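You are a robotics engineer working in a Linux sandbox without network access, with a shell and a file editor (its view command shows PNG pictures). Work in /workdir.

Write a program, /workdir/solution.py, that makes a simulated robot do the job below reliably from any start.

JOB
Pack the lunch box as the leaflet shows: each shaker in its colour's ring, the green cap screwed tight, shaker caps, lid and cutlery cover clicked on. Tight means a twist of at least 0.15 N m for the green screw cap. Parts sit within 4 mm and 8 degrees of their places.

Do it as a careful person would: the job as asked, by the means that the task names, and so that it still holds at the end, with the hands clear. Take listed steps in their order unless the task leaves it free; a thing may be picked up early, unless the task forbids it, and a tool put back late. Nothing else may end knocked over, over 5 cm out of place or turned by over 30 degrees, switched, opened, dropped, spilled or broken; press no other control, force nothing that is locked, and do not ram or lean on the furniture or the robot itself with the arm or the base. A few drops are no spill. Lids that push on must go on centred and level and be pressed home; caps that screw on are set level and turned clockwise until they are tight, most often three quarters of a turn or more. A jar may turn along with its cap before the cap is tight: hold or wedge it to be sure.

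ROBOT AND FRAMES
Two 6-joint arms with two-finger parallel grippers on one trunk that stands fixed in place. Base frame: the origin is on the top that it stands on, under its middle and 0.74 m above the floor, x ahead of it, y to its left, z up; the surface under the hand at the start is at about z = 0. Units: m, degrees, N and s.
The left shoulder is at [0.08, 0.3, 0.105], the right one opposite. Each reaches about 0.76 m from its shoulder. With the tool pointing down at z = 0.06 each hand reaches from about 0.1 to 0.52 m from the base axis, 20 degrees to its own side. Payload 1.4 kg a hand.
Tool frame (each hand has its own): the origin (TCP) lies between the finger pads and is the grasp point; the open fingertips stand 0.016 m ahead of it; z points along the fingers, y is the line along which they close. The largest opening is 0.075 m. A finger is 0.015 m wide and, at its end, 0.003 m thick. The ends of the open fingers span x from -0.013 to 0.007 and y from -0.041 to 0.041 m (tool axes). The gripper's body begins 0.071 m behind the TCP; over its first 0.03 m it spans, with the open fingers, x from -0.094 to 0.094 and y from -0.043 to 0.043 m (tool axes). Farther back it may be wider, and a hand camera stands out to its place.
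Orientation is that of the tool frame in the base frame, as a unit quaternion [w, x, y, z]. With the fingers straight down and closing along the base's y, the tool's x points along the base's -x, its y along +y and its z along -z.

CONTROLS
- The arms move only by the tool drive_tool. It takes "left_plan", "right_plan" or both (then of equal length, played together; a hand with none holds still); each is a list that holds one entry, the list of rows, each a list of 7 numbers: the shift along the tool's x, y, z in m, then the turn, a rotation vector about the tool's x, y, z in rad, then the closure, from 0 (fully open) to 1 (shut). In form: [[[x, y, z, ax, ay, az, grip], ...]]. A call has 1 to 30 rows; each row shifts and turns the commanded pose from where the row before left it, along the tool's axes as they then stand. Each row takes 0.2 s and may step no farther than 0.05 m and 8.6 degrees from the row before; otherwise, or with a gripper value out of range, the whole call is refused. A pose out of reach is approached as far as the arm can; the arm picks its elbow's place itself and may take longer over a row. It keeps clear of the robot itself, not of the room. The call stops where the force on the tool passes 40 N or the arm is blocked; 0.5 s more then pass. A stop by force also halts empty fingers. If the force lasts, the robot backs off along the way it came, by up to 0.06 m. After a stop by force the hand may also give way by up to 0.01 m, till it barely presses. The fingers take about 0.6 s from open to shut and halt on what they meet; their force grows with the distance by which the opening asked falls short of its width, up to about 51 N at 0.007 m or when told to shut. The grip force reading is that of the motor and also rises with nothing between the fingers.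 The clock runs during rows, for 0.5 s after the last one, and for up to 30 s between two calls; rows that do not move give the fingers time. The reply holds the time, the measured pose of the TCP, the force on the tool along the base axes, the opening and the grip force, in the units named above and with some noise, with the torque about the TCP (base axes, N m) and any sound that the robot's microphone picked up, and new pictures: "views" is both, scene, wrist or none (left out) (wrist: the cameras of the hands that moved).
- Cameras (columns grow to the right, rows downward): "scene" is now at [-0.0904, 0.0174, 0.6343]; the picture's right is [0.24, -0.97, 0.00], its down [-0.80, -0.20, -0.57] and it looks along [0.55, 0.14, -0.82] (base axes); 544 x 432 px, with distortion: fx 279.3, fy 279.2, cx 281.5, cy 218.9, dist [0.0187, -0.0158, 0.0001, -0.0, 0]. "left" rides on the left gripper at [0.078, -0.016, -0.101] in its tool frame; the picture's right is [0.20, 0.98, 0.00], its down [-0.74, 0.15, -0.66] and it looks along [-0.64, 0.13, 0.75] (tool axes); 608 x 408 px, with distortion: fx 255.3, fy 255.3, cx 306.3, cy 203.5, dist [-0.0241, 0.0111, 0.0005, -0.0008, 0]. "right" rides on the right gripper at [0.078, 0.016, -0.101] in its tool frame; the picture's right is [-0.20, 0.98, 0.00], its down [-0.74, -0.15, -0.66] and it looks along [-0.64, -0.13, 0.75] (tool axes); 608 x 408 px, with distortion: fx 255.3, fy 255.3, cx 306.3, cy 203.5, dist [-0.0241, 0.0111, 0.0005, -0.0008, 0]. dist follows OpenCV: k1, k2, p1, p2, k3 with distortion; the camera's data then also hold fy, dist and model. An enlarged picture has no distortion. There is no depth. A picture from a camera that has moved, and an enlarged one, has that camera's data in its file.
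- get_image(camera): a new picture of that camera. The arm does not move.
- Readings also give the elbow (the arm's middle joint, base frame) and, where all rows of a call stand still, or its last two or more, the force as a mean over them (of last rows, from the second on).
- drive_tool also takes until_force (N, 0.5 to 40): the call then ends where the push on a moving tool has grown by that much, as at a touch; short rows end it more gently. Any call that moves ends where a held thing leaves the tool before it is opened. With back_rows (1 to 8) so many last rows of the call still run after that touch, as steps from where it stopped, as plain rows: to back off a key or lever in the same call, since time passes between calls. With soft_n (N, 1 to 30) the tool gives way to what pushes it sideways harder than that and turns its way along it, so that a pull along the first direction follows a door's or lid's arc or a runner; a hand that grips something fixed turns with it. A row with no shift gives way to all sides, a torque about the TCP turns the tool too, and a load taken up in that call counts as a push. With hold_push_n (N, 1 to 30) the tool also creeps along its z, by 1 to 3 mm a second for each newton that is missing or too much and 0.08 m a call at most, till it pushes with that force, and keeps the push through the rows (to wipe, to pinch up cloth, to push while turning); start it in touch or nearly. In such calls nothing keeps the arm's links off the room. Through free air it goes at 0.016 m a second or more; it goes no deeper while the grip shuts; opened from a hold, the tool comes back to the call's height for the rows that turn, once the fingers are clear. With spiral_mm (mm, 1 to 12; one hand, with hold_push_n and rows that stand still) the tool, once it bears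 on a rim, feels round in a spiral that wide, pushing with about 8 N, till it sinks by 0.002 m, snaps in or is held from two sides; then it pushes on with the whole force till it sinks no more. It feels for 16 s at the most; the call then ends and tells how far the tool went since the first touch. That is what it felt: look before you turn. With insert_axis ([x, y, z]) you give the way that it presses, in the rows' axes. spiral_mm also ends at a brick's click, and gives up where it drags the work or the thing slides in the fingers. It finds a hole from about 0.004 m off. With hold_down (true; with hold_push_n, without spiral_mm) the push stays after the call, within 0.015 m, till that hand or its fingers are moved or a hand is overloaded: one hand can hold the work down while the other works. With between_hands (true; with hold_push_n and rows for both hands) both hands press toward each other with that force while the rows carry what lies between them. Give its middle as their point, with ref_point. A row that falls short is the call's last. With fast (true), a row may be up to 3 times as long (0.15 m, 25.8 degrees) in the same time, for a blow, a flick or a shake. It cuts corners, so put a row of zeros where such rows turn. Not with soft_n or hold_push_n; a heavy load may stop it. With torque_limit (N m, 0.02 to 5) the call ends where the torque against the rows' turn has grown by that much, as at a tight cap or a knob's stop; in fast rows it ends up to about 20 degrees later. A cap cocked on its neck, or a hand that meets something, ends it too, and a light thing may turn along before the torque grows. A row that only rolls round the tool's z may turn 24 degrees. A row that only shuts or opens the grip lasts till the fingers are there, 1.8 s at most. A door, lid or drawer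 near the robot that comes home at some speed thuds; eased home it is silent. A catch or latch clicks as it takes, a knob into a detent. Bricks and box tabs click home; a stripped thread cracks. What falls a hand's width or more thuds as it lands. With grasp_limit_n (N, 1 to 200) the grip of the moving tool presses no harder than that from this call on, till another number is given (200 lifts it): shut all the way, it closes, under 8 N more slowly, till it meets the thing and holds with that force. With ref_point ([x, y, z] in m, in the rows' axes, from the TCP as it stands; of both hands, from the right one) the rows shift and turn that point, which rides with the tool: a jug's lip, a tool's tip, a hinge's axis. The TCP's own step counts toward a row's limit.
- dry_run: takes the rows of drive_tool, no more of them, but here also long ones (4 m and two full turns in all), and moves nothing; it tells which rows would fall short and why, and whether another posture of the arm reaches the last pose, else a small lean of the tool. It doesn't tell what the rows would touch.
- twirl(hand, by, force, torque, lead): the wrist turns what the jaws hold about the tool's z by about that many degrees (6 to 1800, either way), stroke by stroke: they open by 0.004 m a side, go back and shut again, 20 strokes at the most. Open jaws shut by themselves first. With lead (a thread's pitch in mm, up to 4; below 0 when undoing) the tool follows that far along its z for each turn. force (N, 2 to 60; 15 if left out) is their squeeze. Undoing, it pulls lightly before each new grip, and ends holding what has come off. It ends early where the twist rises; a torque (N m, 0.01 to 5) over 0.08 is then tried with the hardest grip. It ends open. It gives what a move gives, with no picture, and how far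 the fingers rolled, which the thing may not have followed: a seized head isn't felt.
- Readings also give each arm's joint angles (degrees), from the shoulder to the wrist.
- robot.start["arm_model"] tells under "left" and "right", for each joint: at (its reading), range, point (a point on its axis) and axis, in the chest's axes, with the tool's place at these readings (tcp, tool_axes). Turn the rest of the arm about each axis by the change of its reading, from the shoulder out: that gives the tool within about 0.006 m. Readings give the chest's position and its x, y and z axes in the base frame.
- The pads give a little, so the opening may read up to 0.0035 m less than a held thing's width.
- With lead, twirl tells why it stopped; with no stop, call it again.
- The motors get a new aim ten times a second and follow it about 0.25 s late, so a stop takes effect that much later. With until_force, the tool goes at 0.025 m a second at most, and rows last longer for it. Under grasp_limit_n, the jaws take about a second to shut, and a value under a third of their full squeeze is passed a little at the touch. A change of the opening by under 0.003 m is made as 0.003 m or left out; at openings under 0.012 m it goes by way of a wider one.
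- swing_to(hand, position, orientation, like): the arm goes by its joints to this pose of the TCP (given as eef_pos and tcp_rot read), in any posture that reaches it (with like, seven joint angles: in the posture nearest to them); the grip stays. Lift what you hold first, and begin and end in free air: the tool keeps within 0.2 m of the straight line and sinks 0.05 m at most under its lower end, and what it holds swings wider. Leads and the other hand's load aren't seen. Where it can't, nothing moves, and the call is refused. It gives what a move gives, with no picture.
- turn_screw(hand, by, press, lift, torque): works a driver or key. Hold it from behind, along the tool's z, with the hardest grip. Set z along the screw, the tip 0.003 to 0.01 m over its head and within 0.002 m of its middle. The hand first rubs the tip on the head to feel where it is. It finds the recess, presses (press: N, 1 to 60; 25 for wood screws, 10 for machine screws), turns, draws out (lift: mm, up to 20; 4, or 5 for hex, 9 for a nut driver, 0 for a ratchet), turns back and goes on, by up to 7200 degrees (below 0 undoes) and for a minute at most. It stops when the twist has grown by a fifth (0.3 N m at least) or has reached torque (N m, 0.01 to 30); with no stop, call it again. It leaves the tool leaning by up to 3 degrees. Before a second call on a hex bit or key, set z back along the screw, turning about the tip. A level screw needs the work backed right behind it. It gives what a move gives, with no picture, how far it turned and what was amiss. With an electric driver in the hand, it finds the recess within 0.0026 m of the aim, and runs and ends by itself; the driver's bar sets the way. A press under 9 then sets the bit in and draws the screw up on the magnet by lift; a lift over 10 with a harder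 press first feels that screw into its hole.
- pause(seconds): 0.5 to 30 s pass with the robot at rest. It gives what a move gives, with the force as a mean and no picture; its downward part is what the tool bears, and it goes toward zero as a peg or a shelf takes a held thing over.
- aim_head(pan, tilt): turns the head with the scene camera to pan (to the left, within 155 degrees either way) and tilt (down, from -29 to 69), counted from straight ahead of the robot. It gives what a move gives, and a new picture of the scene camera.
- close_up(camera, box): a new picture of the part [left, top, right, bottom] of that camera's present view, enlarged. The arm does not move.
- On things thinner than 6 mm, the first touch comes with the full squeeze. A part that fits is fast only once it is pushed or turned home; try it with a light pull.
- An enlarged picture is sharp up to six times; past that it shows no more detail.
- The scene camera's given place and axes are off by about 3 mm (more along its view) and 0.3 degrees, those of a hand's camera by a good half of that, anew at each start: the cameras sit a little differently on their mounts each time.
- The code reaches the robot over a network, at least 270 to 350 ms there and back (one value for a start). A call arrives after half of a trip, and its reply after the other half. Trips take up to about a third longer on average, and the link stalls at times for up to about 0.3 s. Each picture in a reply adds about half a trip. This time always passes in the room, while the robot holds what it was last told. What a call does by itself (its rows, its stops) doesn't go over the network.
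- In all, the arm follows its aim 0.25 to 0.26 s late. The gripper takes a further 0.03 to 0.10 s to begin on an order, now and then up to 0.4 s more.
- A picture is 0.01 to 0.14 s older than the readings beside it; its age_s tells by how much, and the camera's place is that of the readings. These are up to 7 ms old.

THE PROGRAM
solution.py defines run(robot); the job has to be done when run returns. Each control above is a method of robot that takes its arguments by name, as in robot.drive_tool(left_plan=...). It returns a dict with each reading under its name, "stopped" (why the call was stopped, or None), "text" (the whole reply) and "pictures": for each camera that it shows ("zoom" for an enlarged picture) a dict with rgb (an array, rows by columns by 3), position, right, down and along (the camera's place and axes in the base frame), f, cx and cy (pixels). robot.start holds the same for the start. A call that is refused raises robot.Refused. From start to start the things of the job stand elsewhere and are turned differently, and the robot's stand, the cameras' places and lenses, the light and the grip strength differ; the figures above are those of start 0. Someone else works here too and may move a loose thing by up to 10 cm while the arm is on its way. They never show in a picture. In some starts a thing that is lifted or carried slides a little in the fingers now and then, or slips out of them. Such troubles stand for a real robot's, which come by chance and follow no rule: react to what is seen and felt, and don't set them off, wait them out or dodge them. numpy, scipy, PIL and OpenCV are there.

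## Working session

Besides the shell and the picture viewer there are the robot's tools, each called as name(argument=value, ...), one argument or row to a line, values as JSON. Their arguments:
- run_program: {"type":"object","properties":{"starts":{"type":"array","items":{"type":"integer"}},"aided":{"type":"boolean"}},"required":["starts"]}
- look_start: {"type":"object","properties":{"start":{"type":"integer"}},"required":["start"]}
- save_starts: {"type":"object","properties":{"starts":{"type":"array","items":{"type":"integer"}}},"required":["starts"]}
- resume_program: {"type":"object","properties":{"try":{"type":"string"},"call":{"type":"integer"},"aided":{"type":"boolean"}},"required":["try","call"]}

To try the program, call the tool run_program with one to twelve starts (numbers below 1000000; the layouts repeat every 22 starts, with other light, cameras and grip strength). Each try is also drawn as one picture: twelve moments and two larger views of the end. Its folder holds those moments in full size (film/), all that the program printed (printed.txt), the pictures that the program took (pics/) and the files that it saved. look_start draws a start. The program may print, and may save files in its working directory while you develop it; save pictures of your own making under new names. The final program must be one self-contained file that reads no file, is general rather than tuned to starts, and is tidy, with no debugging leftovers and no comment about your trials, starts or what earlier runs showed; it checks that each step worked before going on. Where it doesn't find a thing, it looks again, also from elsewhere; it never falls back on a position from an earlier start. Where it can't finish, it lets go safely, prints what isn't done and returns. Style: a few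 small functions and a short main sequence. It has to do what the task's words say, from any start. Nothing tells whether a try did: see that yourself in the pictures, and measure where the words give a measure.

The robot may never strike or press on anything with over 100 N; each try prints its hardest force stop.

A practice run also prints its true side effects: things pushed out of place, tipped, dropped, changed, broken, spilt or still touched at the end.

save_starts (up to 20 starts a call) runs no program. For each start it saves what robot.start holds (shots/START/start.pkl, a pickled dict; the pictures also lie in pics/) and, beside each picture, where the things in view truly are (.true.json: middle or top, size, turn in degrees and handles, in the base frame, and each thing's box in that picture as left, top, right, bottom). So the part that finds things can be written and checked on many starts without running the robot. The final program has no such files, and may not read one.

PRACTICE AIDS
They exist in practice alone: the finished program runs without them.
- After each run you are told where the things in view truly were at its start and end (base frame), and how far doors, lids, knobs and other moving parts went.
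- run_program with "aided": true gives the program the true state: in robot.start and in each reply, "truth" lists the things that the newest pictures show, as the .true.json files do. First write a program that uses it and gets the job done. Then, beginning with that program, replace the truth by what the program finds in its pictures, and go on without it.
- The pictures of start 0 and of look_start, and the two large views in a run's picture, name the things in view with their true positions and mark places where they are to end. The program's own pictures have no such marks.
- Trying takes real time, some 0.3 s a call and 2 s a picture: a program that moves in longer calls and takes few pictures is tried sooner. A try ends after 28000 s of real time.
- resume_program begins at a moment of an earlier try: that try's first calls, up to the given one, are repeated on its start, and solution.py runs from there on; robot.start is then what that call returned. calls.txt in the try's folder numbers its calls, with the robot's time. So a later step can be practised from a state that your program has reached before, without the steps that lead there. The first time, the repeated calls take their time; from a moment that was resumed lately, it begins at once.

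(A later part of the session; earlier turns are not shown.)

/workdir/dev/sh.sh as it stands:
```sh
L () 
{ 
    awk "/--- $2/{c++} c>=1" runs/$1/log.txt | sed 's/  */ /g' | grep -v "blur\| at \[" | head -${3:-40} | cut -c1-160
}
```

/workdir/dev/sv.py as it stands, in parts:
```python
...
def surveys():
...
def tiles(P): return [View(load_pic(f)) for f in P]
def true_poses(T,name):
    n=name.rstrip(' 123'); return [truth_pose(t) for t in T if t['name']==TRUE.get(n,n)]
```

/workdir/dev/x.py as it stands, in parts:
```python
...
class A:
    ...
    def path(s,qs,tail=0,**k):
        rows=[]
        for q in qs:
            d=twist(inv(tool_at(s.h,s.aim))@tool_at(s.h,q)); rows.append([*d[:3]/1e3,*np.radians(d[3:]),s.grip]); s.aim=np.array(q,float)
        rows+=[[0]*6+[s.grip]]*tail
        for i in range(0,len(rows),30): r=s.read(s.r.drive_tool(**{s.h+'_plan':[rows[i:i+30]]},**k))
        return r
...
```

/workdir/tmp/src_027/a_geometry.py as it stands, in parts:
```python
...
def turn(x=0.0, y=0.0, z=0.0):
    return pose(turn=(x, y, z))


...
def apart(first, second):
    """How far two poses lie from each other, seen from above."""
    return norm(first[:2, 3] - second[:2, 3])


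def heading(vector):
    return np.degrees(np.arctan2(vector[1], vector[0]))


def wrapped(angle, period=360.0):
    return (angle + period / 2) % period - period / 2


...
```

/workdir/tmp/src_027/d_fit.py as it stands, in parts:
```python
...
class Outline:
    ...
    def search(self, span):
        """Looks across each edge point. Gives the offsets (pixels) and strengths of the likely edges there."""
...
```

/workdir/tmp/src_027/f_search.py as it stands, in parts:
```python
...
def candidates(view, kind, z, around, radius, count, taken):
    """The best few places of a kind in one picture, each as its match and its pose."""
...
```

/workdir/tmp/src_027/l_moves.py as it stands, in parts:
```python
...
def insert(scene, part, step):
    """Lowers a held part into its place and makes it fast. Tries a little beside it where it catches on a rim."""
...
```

```bash
cd /workdir; head -60 runs/027_start55/log.txt | sed 's/  */ /g' | cut -c1-220; ls runs/027_start55 | head -30
```

```text
left fingers 0.53 [-0.4 -3.5 0.4]
left 89 0.55 [ 5.1 3.78 5.14 -0.11 0.02 0.77 -2.67 -0.82 3.57 0.05 0.34 0.21 -0.4 -2.19 -0.14 0.06 -0.01]
left 89 0.44 [ 4.72 4.43 6.65 -0.1 -0.1 1.11 -3.07 -0.8 3.67 0.05 0.32 0.3 -0.57 -2.34 -0.17 0.16 -0. ]
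right fingers 0.57 [-2.9 0.9 1.1]
right 72 0.45 [17.97 -3.12 -0.47 -0.27 -0.38 0.35 1.99 0.64 2.7 0.04 0.77 -0.9 0.37 -0.46 -0.06 0.15 0.01]
right 72 0.52 [17.77 -2.8 -1.23 -0.33 -0.27 0.04 2.27 0.58 2.68 0.04 0.7 -0.81 0.17 -0.57 -0.1 0.02 0.01]
== checkpoint calibrated call 89 t 255.9 cpu 32
survey (array([ 7.9, -3.3]), {'box': array([ 2., 1., 0., 180.])})
--- long divider # 90
plan long divider 2.9 ('left', 12.0) None 2.7 0.1
 blur long divider 1.61
 side view 0.82 [ 0. 0. 15. -0. 0. 40.]
 locate long divider 0.97 310 [-0.7 0.3 -0.4 0. 0. 0. ]
 grasp long divider [-1. -0. -0.4 -0.4 0.2 0. ] opening 2.3 3 50.6
 along long divider 0.99 261 0.36 0.71 [ 0.2 -0. -0.6 -0.1 0.2 -0.3]
 blur box 0.63
 wide box 0.45 0.5 [ 3.2 -0.1 2. 0.1 0.1 0.4]
 search box 0.45 700 [ 2.8 -0.1 0. 0. -0. 0.5]
 locate box 0.5 791 [ 3.2 -0.1 1.7 0.1 0.1 0.4]
 along long divider 0.96 233 0.2 0.22 [ 0.2 -0.2 -0. 0. 0. -0.2]
 at [ 0.3 0.1 -0.9 -0.1 0.1 -0.1]
 at [-4.3 -0. -1.3 -0.3 -1. 0.2]
 at [-6.7 -1. 3.4 0.2 -1.4 0.3]
 at [-2.5 -0.9 0.6 0.1 -0.7 0.2]
 down [-0.2 -1.7 1.2 -0.2 -0.3 -0.1]
 blur long divider 1.41
 side view 0.71 [ -9. -49. 15. 0. 0. 80.]
 locate box 0.89 790 [-0.9 1.1 -0.1 0.1 0. -0.1]
 verify long divider 0.93 297 [-0. 0.5 -0. -0.3 -0.3 0.2]
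 TRUE [0. 0. 4. 0.] tilt 0 top 40
== checkpoint long divider call 121 t 340.6 cpu 34
--- short divider # 121
plan short divider 5.4 ('left', 24.0) None 3.1 2.7
 blur short divider 1.66
 side view 0.76 [-78. -37. 15. 0. -0. 80.]
 locate short divider 0.97 208 [ 0.4 0.2 -0.1 -0. -0. 0.2]
 grasp short divider [-0.3 -0.5 0.5 -0. 0.4 -0.1] opening 1.9 3 54.7
 along short divider 0.99 127 -1.32 0.51 [-1.4 -0.2 -0.4 0.2 0.1 -0.7]
 blur box 1.02
 wide box 0.51 0.51 [-1.3 0.4 1.1 0.4 0.1 0.3]
 search box 0.51 760 [-2.3 -1.4 -0. -0.2 -0.1 0.6]
 locate box 0.51 760 [-1.3 0.3 1. 0.4 0.1 0.3]
 along short divider 0.99 166 -0.54 -0.12 [-0.5 0.3 -0.3 0. -0. 0.4]
 at [-0.1 -0.4 -1.1 0.1 0.2 -0.2]
 at [-2.8 1.7 -0.1 -0.2 -0.7 -0.3]
 at [-5.3 2.1 2.7 -0.2 -1.5 -0.4]
 at [-1.1 1.8 0.7 -0.4 -0.3 0.2]
 down [-1.8 2.3 -0.1 0.3 0.8 -0.1]
 blur short divider 1.71
 side view 0.7 [ -9. -49. 15. 16. -19. 79.]
 moved box 0.34 [ 0.1 -1.1 0. -0.6 -0.2 -0.2]
 wide box 0.36 0.37 [-1.4 -0. -0.2 0. 0.1 0.1]
 search box 0.36 765 [-0. -0. -0. -0. -0. 0.]
 lost box 0.36 765

Trouble: the box is not where it was
--- frittata 1 # 147
plan frittata 1 3.7 ('right', 0.0) None 0.0 3.7
 blur frittata 1 0.57
 locate frittata 1 0.94 122 [ 1.5 0.1 -0.8 -0.4 0.4 -0.1]
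calls.txt
ck_calibrated.pkl
ck_long_divider.pkl
film
film.png
fits
kept.pkl
lags.pkl
log.pkl
log.txt
pics
printed.txt
solution.py
```

```bash
cd /workdir; cat dev/sv.py; cat dev/lib.py; ls runs/027_start55/pics | head -50; ls runs/027_start55/fits | head -20
```

```text
"""Offline surveys: recorded head tiles and the truth at that time."""
import sys; sys.path.insert(0,'/workdir/dev')
from lib import *
import lib
TRUE={'box':'lunch box','lid':'lunch box lid','cover':'cutlery cover','frittata':'frittata square','tomato':'orange tomato','pot':'dressing pot','green cap':'green screw cap','white cap':'white shaker cap','black cap':'black shaker cap','spoon':'travel spoon','fork':'travel fork'}
def surveys():
    out=[]
    for d in sorted(glob.glob('/workdir/runs/0*')):
        P=sorted(glob.glob(d+'/pics/*zoom.png'))
        if len(P)<12: continue
        if os.path.exists(d+'/truth.json'): out.append((d,P[:-1],json.load(open(d+'/truth.json'))))
        elif os.path.exists(d+'/log.pkl') and int(d.split('/')[-1][:3])>=12 and int(os.path.basename(P[11])[:3])<30:
            T={}
            for n,name,k,r in pickle.load(open(d+'/log.pkl','rb'))[:27]:
                for t in r.get('truth') or []: T[(t['name'],tuple(np.round(np.array(t['centre'])*100)))]=t
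            if T: out.append((d,P[:12],list(T.values())))
    return out
def tiles(P): return [View(load_pic(f)) for f in P]
def true_poses(T,name):
    n=name.rstrip(' 123'); return [truth_pose(t) for t in T if t['name']==TRUE.get(n,n)]
import glob,os
os.environ.setdefault('OMP_NUM_THREADS','1'); os.environ.setdefault('OPENBLAS_NUM_THREADS','1')
for _f in sorted(glob.glob('/workdir/src/*.py')): exec(compile(open(_f).read(),_f,'exec'))
note=print
import pickle,time,json
from mont import mont,plot
np.set_printoptions(precision=2,suppress=True,linewidth=170)
def draw(view,items,s=2,crop=None):
    im=cv2.resize(view.rgb,None,fx=s,fy=s,interpolation=cv2.INTER_CUBIC); allp=[]
    for k,(solids,at) in enumerate(items):
        o=Outline(view,solids,at,[it for j,it in enumerate(items) if j!=k],most=900)
        for p,c in zip(view.pixels(carried(at,o.points)),o.coloured):
            cv2.circle(im,(int((p[0]*s+(s-1)/2)*16),int((p[1]*s+(s-1)/2)*16)),14,(255,0,255) if c else (255,255,0),-1,cv2.LINE_AA,4); allp.append(p*s)
    if crop and allp:
        lo=np.maximum(np.min(allp,0)-crop,0).astype(int); hi=(np.max(allp,0)+crop).astype(int); im=im[lo[1]:hi[1],lo[0]:hi[0]]
    return im
def truth_pose(t): return pose(np.r_[1000*np.array(t['centre'][:2]),1000*t['foot_top_z'][0]],(0,0,t['yaw']))
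def reading(r,h):
    q=r[h+'_tcp_rot']; return pose(1000*np.array(r[h+'_eef_pos']),Rotation.from_quat([q[1],q[2],q[3],q[0]]).as_rotvec(degrees=True))
def load_pic(f):
    p=json.load(open(f[:-4]+'.json')); p['rgb']=cv2.imread(f)[:,:,::-1].copy(); return p
def ortho(views,z=10,x=(-150,750),y=(-650,1000),s=2):
    X,Y=np.meshgrid(np.arange(x[1],x[0],-s),np.arange(y[1],y[0],-s),indexing='ij'); P=np.stack([X,Y,np.full(X.shape,z)],-1)
    out=np.zeros(X.shape+(3,),np.uint8); best=np.zeros(X.shape)
    for v in views:
        uv=v.pixels(P); w=np.minimum(uv,v.size-uv).min(-1); im=cv2.remap(v.rgb,*np.float32(uv).transpose(2,0,1),cv2.INTER_LINEAR)
        m=w>best; out[m]=im[m]; best[m]=w[m]
    return out
000_left.json
000_left.png
000_right.json
000_right.png
000_scene.json
000_scene.png
009_scene.json
009_scene.png
010_zoom.json
010_zoom.png
011_zoom.json
011_zoom.png
012_scene.json
012_scene.png
013_zoom.json
013_zoom.png
014_zoom.json
014_zoom.png
015_scene.json
015_scene.png
016_zoom.json
016_zoom.png
017_zoom.json
017_zoom.png
018_scene.json
018_scene.png
019_zoom.json
019_zoom.png
020_zoom.json
020_zoom.png
021_scene.json
021_scene.png
022_zoom.json
022_zoom.png
023_zoom.json
023_zoom.png
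024_scene.json
024_scene.png
025_zoom.json
025_zoom.png
026_zoom.json
026_zoom.png
037_left.json
037_left.png
041_left.json
041_left.png
045_left.json
045_left.png
048_left.json
048_left.png
096_1_long_divider.jpg
102_2_long_divider.jpg
102_3_long_divider.jpg
102_4_long_divider.jpg
105_5_pot.jpg
105_6_box.jpg
105_7_box.jpg
105_8_box.jpg
106_0_long_divider.jpg
106_1_long_divider.jpg
106_9_long_divider.jpg
121_2_box.jpg
121_3_long_divider.jpg
124_4_short_divider.jpg
130_5_short_divider.jpg
130_6_short_divider.jpg
130_7_short_divider.jpg
133_0_box.jpg
133_1_box.jpg
133_2_box.jpg
```

View /workdir/runs/027_start55/film.png

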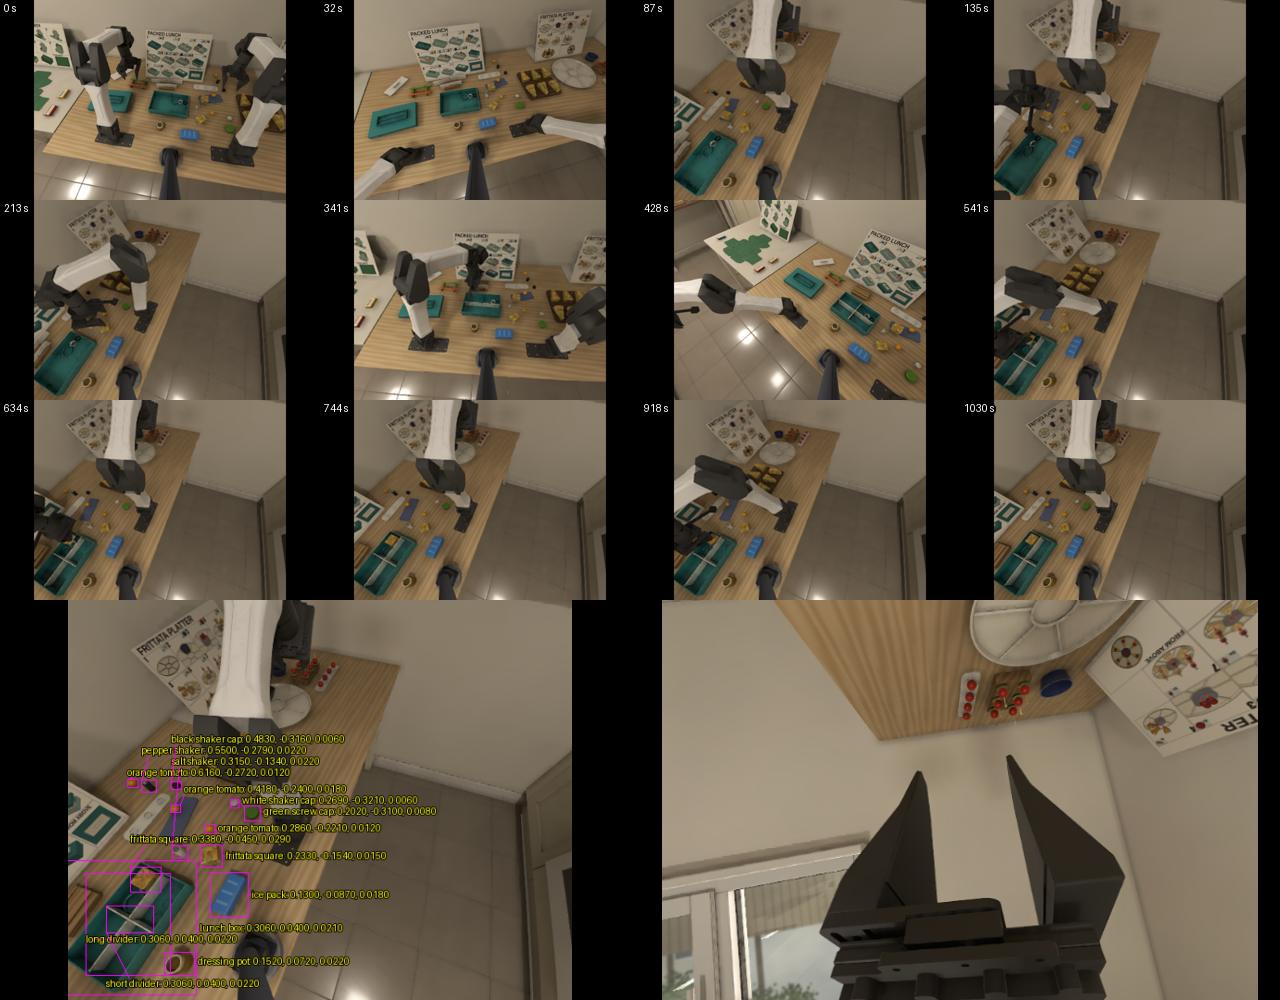

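```bash
cd /workdir; cat > tmp/ori.py <<'EOF'
import sys; sys.path.insert(0,'/workdir/dev')
from sv import *
for d,P,T in surveys():
    if len(sys.argv)>1 and not any(a in d for a in sys.argv[1:]): continue
    tp=true_poses(T,'box')
    if not tp: continue
    V=tiles(P); t=tp[0]
    r=search(V,BOX,0,t[:2,3],60)
    out=[(round(m,2),int(abs(wrapped(heading(at[:,0])-heading(t[:,0])))>90)) for m,at in r]
    good=max([m for m,f in out if not f],default=0); bad=max([m for m,f in out if f],default=0)
    print(d.split('/')[-1],good,bad,'%.2f'%(good-bad),len(out),flush=True)
EOF
python3 tmp/ori.py 027_ 025_
```

```text
025_start15 0.86 0.71 0.15 16
025_start17 0.84 0.68 0.16 12
025_start19 0.8 0.65 0.15 14
025_start49 0.71 0.65 0.06 13
025_start50 0.84 0.65 0.19 15
025_start51 0.69 0.65 0.04 20
025_start52 0.8 0.71 0.09 18
025_start79 0.82 0.63 0.19 14
027_start101 0.79 0.6 0.19 12
027_start31 0.88 0.67 0.21 16
027_start34 0.8 0.66 0.14 16
027_start36 0.85 0.7 0.15 12
027_start39 0.85 0.66 0.19 9
027_start40 0.79 0.6 0.19 16
027_start55 0.69 0.71 -0.02 18
027_start74 0.74 0.69 0.05 16
```

```bash
cd /workdir; cat > tmp/ori2.py <<'EOF'
import sys; sys.path.insert(0,'/workdir/dev')
from sv import *
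def rings(view,at): 
    f=Fit([view],BOX.solids[1:5],at,(2,2,0,0,0,0),3,[(BOX.solids[:1],at)],most=150); return f.score,f.count
for d,P,T in surveys():
    if len(sys.argv)>1 and not any(a in d for a in sys.argv[1:]): continue
    tp=true_poses(T,'box')
    if not tp: continue
    V=tiles(P); t=tp[0]
    rough=[(value,at,view) for view in V for value,at in candidates(view,BOX,0,t[:2,3],60,4,())]
    out=[]
    for v,at,view in sorted(rough,key=lambda i:-i[0])[:4]:
        f=Fit([view],BOX.solids[:1],at,(18,18,0,0,0,6),18,most=250)
        p=f.pose
        if abs(wrapped(heading(p[:,0])-heading(t[:,0])))>90: p=p@turn(z=180)
        if apart(p,t)>25: continue
        out.append('%.2f/%d %.2f/%d'%(*rings(view,p),*rings(view,p@turn(z=180))))
    print(d.split('/')[-1],' | '.join(out),flush=True)
EOF
python3 tmp/ori2.py 027_ 025_ 008_
```

```text
025_start15 0.87/94 0.07/96 | 0.79/89 0.01/77
025_start17 0.83/90 0.09/104 | 0.80/90 0.02/108
025_start19 0.74/107 0.08/103 | 0.00/0 0.10/93
025_start49 0.91/79 0.00/0 | 0.84/83 0.00/0 | 0.00/0 0.02/108 | 0.00/0 0.02/108
025_start50 0.66/97 0.03/105 | 0.00/0 0.04/106 | 0.75/95 0.00/0
025_start51 0.73/104 0.07/107 | 0.68/106 0.05/107 | 0.79/99 0.00/0
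025_start52 0.79/106 0.11/104 | 0.72/114 0.11/103 | 0.73/107 0.00/0
025_start79 0.76/76 0.03/102 | 0.81/85 0.02/102
027_start101 0.75/76 0.04/102 | 0.79/76 0.03/102
027_start31 0.81/94 0.04/101 | 0.80/90 0.02/107
027_start34 0.84/104 0.02/86
027_start36 0.79/74 0.04/108 | 0.85/83 0.00/0
027_start39 0.79/92 0.02/104 | 0.76/89 0.01/138
027_start40 0.73/98 0.10/103 | 0.82/114 0.09/107 | 0.36/62 0.11/117 | 0.79/100 0.03/138
027_start55 0.80/106 0.13/103 | 0.82/111 0.12/103 | 0.75/107 0.00/0 | 0.81/79 0.06/100
027_start74 0.83/106 0.11/104 | 0.79/123 0.12/103 | 0.78/107 0.00/0
```

```bash
cd /workdir; source dev/sh.sh; L 027_start101 "ice pack" 45; echo ......; L 027_start101 "lid" 70
```

```text
--- ice pack # 201
plan ice pack 16.5 ('left', 12.14) [320. 400. 30.] 4.8 3.6
 locate ice pack 0.84 191 [ 3.7 8.4 -4.9 -0. 0.2 -0.5]

Trouble: the left hand cannot get there with the ice pack
--- ice pack # 205
plan ice pack 18.4 ('left', 24.14) [320. 400. 30.] 6.8 3.6
 locate ice pack 0.89 200 [ 0.9 -0.3 -0.6 -0.2 0.3 -0.3]
 locate ice pack 0.96 400 [-0.6 -0.3 0.5 -0.4 0.5 0.4]
 grasp ice pack [ 0.1 -1. 0.3 0. 0.3 -0.1] opening 49.9 45 22.5
plan ice pack 3.6 ('left', 0.0) None 0.0 3.6
 locate ice pack 0.89 160 [-0. 0.1 -1.9 0.1 0.2 0.6]
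 locate ice pack 0.94 364 [ 0.2 0.6 -0.4 0.1 0.3 0.1]
 grasp ice pack [-0.3 -0.3 1. -0.1 0.1 -0. ] opening 45.8 45 25.2
 in hand ice pack 0.96 315 [-1.4 0. -1.1 -0.8 2.2 -0.2]
 locate box 0.9 636 [ 0.2 -0.1 -0. -0. -0. -0.1]
 down [-0.5 0.8 0.8 0.3 -0.2 0.1]
 locate box 0.8 784 [-0.1 -0.4 -0.2 0. 0. 0. ]
 verify ice pack 0.89 151 [-3.3 0.6 0.1 0.7 1.8 -0. ]
 verify ice pack 0.88 346 [-3.3 1. 0.4 1.2 2.2 0. ]

Trouble: the ice pack does not sit right
--- ice pack # 247
plan ice pack 8.0 ('left', 0.0) None 4.4 3.6
 locate ice pack 0.91 167 [ 0.1 -0.4 0.2 0.1 1.4 -0. ]
 locate ice pack 0.82 364 [ 0. 0.6 0.1 0.7 -0.6 0.1]
 grasp ice pack [ 0.6 -0.4 -0.2 0.1 -0.2 0.1] opening 45.8 45 25.3
 in hand ice pack 0.97 325 [-2.2 0. 0.8 -0.5 0.8 -0.2]
 locate box 0.87 647 [ 0.1 0.3 0.1 -0. 0. -0. ]
 down [-0.6 0.6 1. 0.2 -0.3 -0.1]
 locate box 0.82 602 [-0.1 -0.1 0.1 -0. 0. -0. ]
 verify ice pack 0.88 144 [-3.3 0.5 0.3 0.9 1.7 -0.2]
 verify ice pack 0.83 371 [-3.1 0.9 0.5 1.2 2.5 -0. ]
 TRUE [-53. 35.9 4. -1. ] tilt 0 top 40
== checkpoint ice pack call 274 t 647.4 cpu 47
--- tomato 1 # 274
plan tomato 1 0.8 ('left', 0.0) None 0.0 0.8
 locate tomato 1 1.0 55 [ 1.3 -0.8 0.7 0. 0. -0. ]
 locate tomato 1 1.0 334 [-0.3 0.5 1.6 -0. 0. -0. ]
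 clasp 0.7 22.6 4.3
 grasp tomato 1 [ 1.1 -0.5 1.8 -0.4 0.3 0.1] opening 22.6 24 4.3
 in hand tomato 1 0.79 223 [-0.5 0.1 0. -0. -0. -0. ]
 locate box 0.77 592 [-0.3 0.5 -0.1 0. -0.1 0.2]
 down [ 2.1 0.3 0.3 0.2 -0.1 -0.1]
 locate box 0.76 611 [ 0.1 0.1 -0.2 0. -0. 0. ]
......
--- lid # 553
 locate box 0.73 501 [ 1.7 -0.7 -1.6 -0.3 -0.2 0. ]
 verify frittata 1 0.95 78 [-3.7 -0.5 0.3 0. 0.2 0.4]
 verify frittata 2 0.72 74 [-3. -0.9 0.1 -0.3 0.9 0. ]
 verify ice pack 0.89 104 [-5.4 2. 0.1 0.2 0.6 -0.5]
 verify tomato 1 0.95 63 [-0. -0.7 0.1 -0.1 1. -0. ]
 verify tomato 2 0.95 63 [ 0. 0.5 0.2 0. -1.1 -0. ]
 verify tomato 3 0.97 64 [-1.5 -0.5 0.2 -0. 1. -0. ]
 locate box 0.95 690 [-0.1 -0.3 0.8 -0.1 0.2 -0.2]
 verify frittata 1 1.0 91 [-2.8 -1.3 1.1 0.1 0.9 0.6]
 locate box 0.78 489 [ 0.2 0. -0.5 0. 0. -0. ]
 verify ice pack 0.89 144 [-3.6 0.5 0.6 1. 2.3 -0.2]
 verify ice pack 0.89 314 [-3.5 0.8 0.6 1.3 2.5 -0.1]

Trouble: the ice pack does not sit right
--- ice pack # 570
plan ice pack 7.7 ('left', 0.0) None 4.1 3.6
 locate ice pack 0.9 160 [-0.4 -0.4 0.3 -0.5 0.8 -0.1]
 locate ice pack 0.77 364 [ 0.6 0.4 0.1 0.8 -0.1 0.1]
 grasp ice pack [ 2.2 -6. -14. 2.6 0. 0.2] opening 39.3 45 24.0

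Trouble: the fingers missed the ice pack
--- ice pack # 582
plan ice pack 12.2 ('left', 24.0) None 6.7 6.1
 locate ice pack 0.97 131 [-1.5 -0.9 -0.1 -0.7 -1.5 0.2]
 locate ice pack 0.85 312 [-0.7 -0.1 2.5 -0.8 4.4 -0.4]
 grasp ice pack [ -6.4 -6.2 -10.4 2.2 -1.4 -0.1] opening 40.8 45 21.9

Trouble: the ice pack has slipped out
--- ice pack # 593

Trouble: not found: ice pack
--- ice pack # 685
plan ice pack 65.3 ('left', -12.0) None 59.8 6.1
 locate ice pack 0.98 154 [-5.2 5. 0.1 3.2 1.6 1.4]
 locate ice pack 0.85 400 [ 0.2 0.3 0.5 0.6 -0.2 -0. ]
 grasp ice pack [-0.1 -0.6 -0.5 0.2 -0.2 -0.1] opening 45.8 45 25.2
 in hand ice pack 0.97 322 [-2.7 -0.1 0.5 -1.4 0.9 -0.8]
 locate box 0.89 534 [ 0.9 1.1 0.8 -0.1 -0. -0. ]
 down [ 0.3 -0.5 0.8 0. -0.2 0. ]
 locate box 0.89 650 [-0.7 0.7 -0.6 -0. -0. -0.1]
 verify ice pack 0.95 154 [-2.4 -0. -0.3 1.1 1.2 0. ]
 TRUE [-54.3 35.6 4. 0. ] tilt 0 top 40
== checkpoint ice pack call 764 t 1747.0 cpu 90
--- lid # 764
 wide box 0.67 0.82 [ 1. 3.1 -6.9 -0.1 -0.4 0.3]
 locate box 0.82 464 [ 1. 3.1 -6.9 -0.1 -0.4 0.3]
 verify frittata 1 0.92 81 [-2.7 -0.2 1. -0.4 1. -0.2]
 verify frittata 2 0.86 75 [-1.7 -1. 0.2 0.1 0.7 -0.1]
 verify ice pack 0.95 110 [-2.7 -0.3 -0.8 -0.1 0.8 -0.3]
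 verify tomato 1 0.98 63 [ 0.1 -0.6 0.1 -0.1 1. -0. ]
 verify tomato 2 0.93 63 [-0.6 0.4 0.3 0. -1.1 -0. ]
 verify tomato 3 0.97 63 [-1.2 -0.4 0.3 -0. 1. -0. ]
plan lid 1.3 ('left', -12.0) None 1.2 0.2
 locate box 0.72 573 [ 0.8 -0.4 -0.2 -0. -0. -0.1]
 locate lid 0.75 964 [ 0.1 -0.2 2.1 0. 0.1 -0.1]
 locate lid 0.82 964 [-0.1 -0. 0.6 0.1 0.2 -0. ]
 grasp lid [-0.7 0.2 -0.6 -0.2 0.1 -0. ] opening 55.4 55.5 51.1
 side view 1.41 [ 60. -70. 15. -0. -0. 0.]
 in hand lid 0.86 878 [-0.5 0. 0.3 0.1 1. -0.2]
 locate box 0.9 124 [-0.3 0.1 -0.5 -0. 0.1 0.1]
 press 5 [ 2. -0.2 -0. 0.3 -0.4 -0.2]
 press 12 [ 3. 0.6 -0.7 0.3 -0.7 -0.1]
 press 18 [ 3. 0.9 -1.2 0.4 -0.6 -0.2]
 press 24 [ 2.7 1.7 -2.3 0.5 -0.7 -0.2]
#805 heard: snap
 press 30 [ 1.8 3.6 -6.2 1.2 -0.3 -0.3]
 down [ 1.8 3.6 -6.2 1.2 -0.3 -0.3]
 TRUE [-191.4 133.4 0. 24. ] tilt 0 top 39 stale
== checkpoint lid call 808 t 1850.1 cpu 92
```

View /workdir/runs/027_start101/film.png

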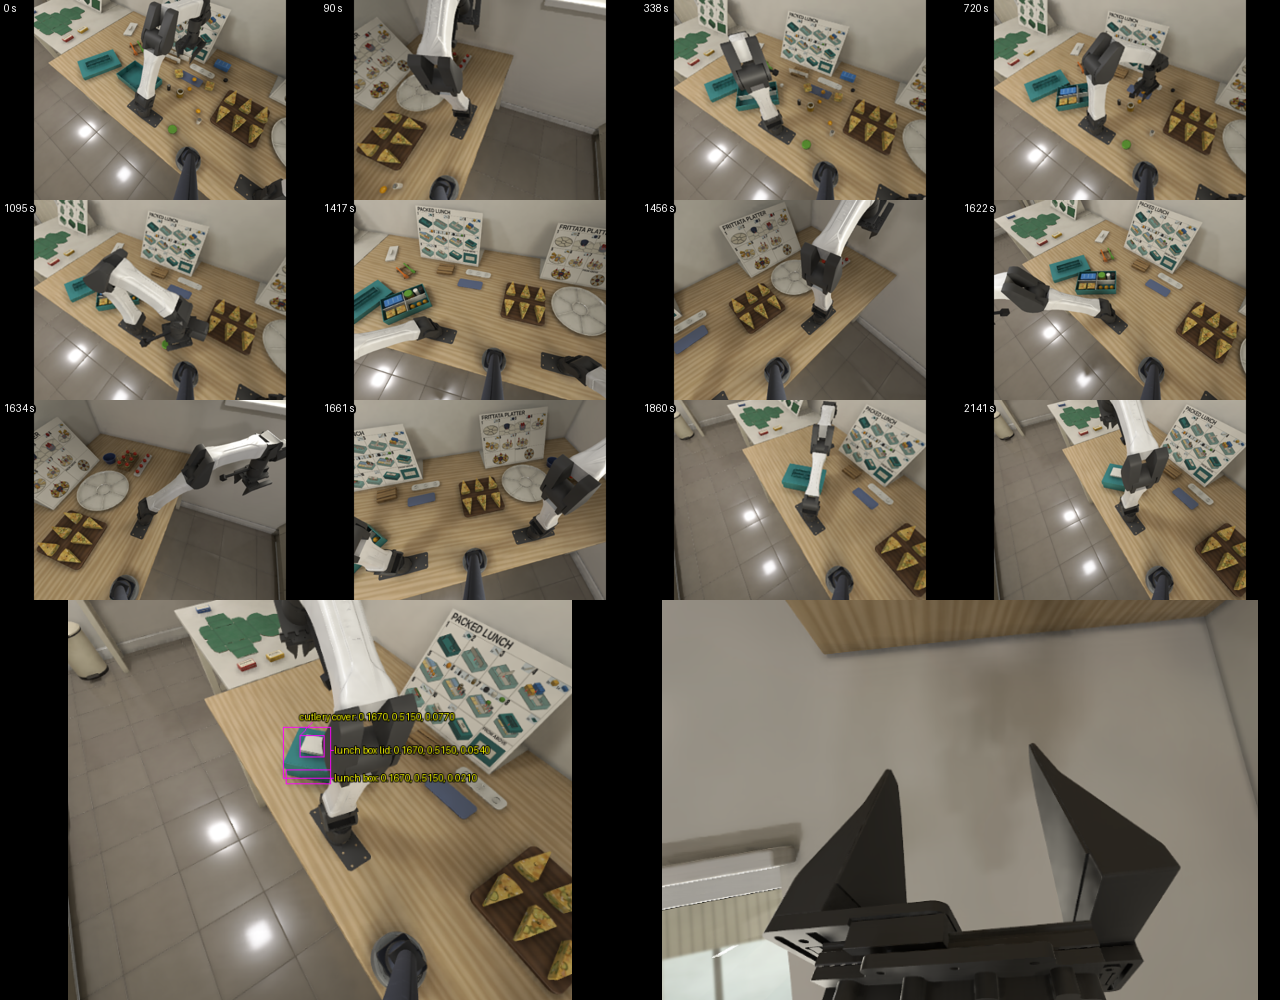

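```bash
cd /workdir; cat dev/calls.py dev/held.py; python3 dev/calls.py 027_start101 left 570 593 'ice pack' 'lunch box'; ls runs/027_start101/fits | grep -i ice | tr '\n' ' '
```

```text
import sys; sys.path.insert(0,'/workdir/dev')
from lib import *
d,h,a,b=sys.argv[1],sys.argv[2],int(sys.argv[3]),int(sys.argv[4]); names=sys.argv[5:]
for n,name,k,r in pickle.load(open('runs/%s/log.pkl'%d,'rb')):
    if a<=n<=b and h+'_eef_pos' in r:
        T=[' '.join('%d'%round(1000*v) for v in t['centre'])+' y%d t%d'%(t['yaw'],t['tilt']) for t in r.get('truth') or [] if t['name'] in names]
        print(n,name[:5],len(k.get(h+'_plan',[[]])[0]),(1000*np.array(r[h+'_eef_pos'])).round(1),np.delete(r[h+'_joint angles'],2),r[h+'_contact_force'],r[h+'_moment'][2],round(1000*r[h+'_opening'],1),'|'.join(T))
"""held.py RUN...: error of the held part's fit against the truth, relative to the box (in the tool's axes)."""
import sys; sys.path.insert(0,'/workdir/dev')
from sv import *
for d in [d for a in sys.argv[1:] for d in sorted(glob.glob('runs/%s*'%a))]:
    print(d); last=None
    for k in pickle.load(open(d+'/kept.pkl','rb')):
        n=k['name'].rstrip(' 123'); T=k['truth'].get(TRUE.get(n,n)); B=k['truth'].get('lunch box')
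        if not T or not B or 'box' not in k['parts']: continue
        kind=THINGS[k['name']]; mid=(kind.points.min(0)+kind.points.max(0))/2
        t=min((1000*np.array(t['centre']) for t in T),key=lambda c:norm(c-k['pose'][:3,3]))
        t=carried(k['parts']['box']@inv(truth_pose(B[0])),t)
        e=[k['tool'][:3,:3].T@(carried(k[w],mid)-t) for w in('guess','pose')]
        if (k['name'],k['n']//40)!=last: print(' ',k['n'],k['name'],k['hand'][0],'guess',e[0].round(1),'fit',e[1].round(1))
        last=k['name'],k['n']//40
571 swing 0 [159.9 575.7  92.6] [-76.9   8.4 102.7  67.1  90.4  54.7] [0.0, 0.2, 0.4] 0.03 48.1 167 515 21 y-47 t0|156 577 22 y-47 t0
572 drive 13 [159.  576.3 103.2] [-78.    9.3  99.6  70.4  88.8  54.2] [-1.3, -0.5, 1.7] -0.02 74.9 167 515 21 y-47 t0|156 577 22 y-47 t0
574 drive 8 [159.4 575.5 102.7] [-77.9   9.1 100.   70.2  88.7  54.2] [-0.3, 0.0, 1.2] -0.03 52.0 167 515 21 y-47 t0|156 577 22 y-47 t0
576 drive 9 [163.3 578.   59. ] [-77.7  10.7 108.2  59.5  88.   54.2] [-1.2, 0.9, 9.1] 0.0 52.0 167 515 21 y-47 t0|160 581 27 y-47 t14
577 drive 7 [163.  577.9  58.4] [-77.7  10.6 108.5  59.1  87.9  54.1] [-1.9, -0.4, 14.3] -0.01 51.7 167 515 21 y-47 t0|160 581 27 y-47 t14
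578 drive 4 [163.  577.9  58.2] [-77.8  10.5 108.6  59.   87.9  54.1] [-1.7, 0.6, 14.6] 0.02 51.7 167 515 21 y-47 t0|160 581 27 y-47 t15
579 drive 4 [163.1 577.9  57.9] [-77.8  10.3 108.9  58.7  87.9  54.1] [-3.5, -0.8, 15.8] 0.02 51.7 167 515 21 y-47 t0|160 581 27 y-47 t15
580 drive 3 [164.2 578.3  59.6] [-77.9   9.8 109.1  58.4  87.3  54. ] [-2.5, -0.8, 16.5] -0.03 39.3 167 515 21 y-47 t0|162 582 28 y-47 t18
581 drive 3 [161.2 575.3  58.3] [-78.1   9.8 109.5  58.8  87.8  53.9] [-1.9, -0.6, 15.3] 0.01 59.8 167 515 21 y-47 t0|162 582 28 y-47 t18
582 drive 10 [159.5 573.3 102.1] [-77.6   9.3  99.9  70.7  88.9  54.2] [-1.2, -0.2, -2.9] -0.01 60.3 167 515 21 y-47 t0|157 577 22 y-47 t0
583 swing 0 [159.4 573.7 101.9] [-77.7   9.3  99.9  70.6  88.8  54.2] [0.0, -0.3, -1.0] 0.0 60.3 167 515 21 y-47 t0|157 577 22 y-47 t0
584 drive 15 [160.4 573.5 102.1] [-65.6  -0.7 109.9  61.  110.7  64.5] [-0.7, 0.6, 0.6] -0.03 74.9 167 515 21 y-47 t0|157 577 22 y-47 t0
586 drive 8 [161.1 573.3 102.3] [-65.4  -0.9 110.1  60.9 110.9  64.6] [-0.3, 0.4, 1.2] 0.01 52.0 167 515 21 y-47 t0|157 577 22 y-47 t0
588 drive 9 [165.1 576.2  59.1] [-64.8   0.8 118.5  49.7 111.   64.3] [-0.1, -0.2, 7.4] -0.01 52.0 167 515 21 y-47 t0|161 581 27 y-47 t15
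589 drive 7 [165.  576.2  58.6] [-64.8   0.6 118.9  49.2 111.1  64.3] [-0.2, -1.4, 13.4] -0.05 51.7 168 515 21 y-47 t0|161 581 27 y-47 t15
590 drive 4 [164.9 576.4  58.4] [-64.8   0.5 119.   49.  111.1  64.3] [-0.4, -2.8, 14.8] -0.06 51.7 168 515 21 y-47 t0|161 581 27 y-47 t15
591 drive 4 [165.2 576.4  58.1] [-64.7   0.4 119.2  48.7 111.1  64.3] [-0.8, -2.5, 16.5] -0.08 51.7 168 515 21 y-47 t0|161 581 27 y-47 t15
592 drive 3 [165.2 578.8  59.2] [-64.7   0.  119.4  48.1 111.5  64.3] [-0.8, -2.7, 15.4] 0.09 40.8 168 516 21 y-47 t0|162 584 28 y-47 t18
593 drive 9 [161.8 571.7  95.9] [-64.5  -0.7 111.4  59.6 111.9  64.3] [0.3, -0.4, -0.8] 0.01 0.0 168 516 21 y-47 t0|158 580 22 y-46 t0
182_1_ice_pack.jpg 205_3_ice_pack.jpg 205_5_ice_pack.jpg 208_6_ice_pack.jpg 208_8_ice_pack.jpg 211_9_ice_pack.jpg 225_0_ice_pack.jpg 225_2_ice_pack.jpg 227_3_ice_pack.jpg 235_6_ice_pack.jpg 246_0_ice_pack.jpg 247_1_ice_pack.jpg 250_3_ice_pack.jpg 250_4_ice_pack.jpg 252_5_ice_pack.jpg 259_8_ice_pack.jpg 273_2_ice_pack.jpg 274_3_ice_pack.jpg 560_2_ice_pack.jpg 569_1_ice_pack.jpg 570_2_ice_pack.jpg 573_4_ice_pack.jpg 573_5_ice_pack.jpg 575_6_ice_pack.jpg 585_8_ice_pack.jpg 585_9_ice_pack.jpg 587_0_ice_pack.jpg 742_2_ice_pack.jpg 742_3_ice_pack.jpg 744_4_ice_pack.jpg 751_6_ice_pack.jpg 764_0_ice_pack.jpg 771_5_ice_pack.jpg 
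```

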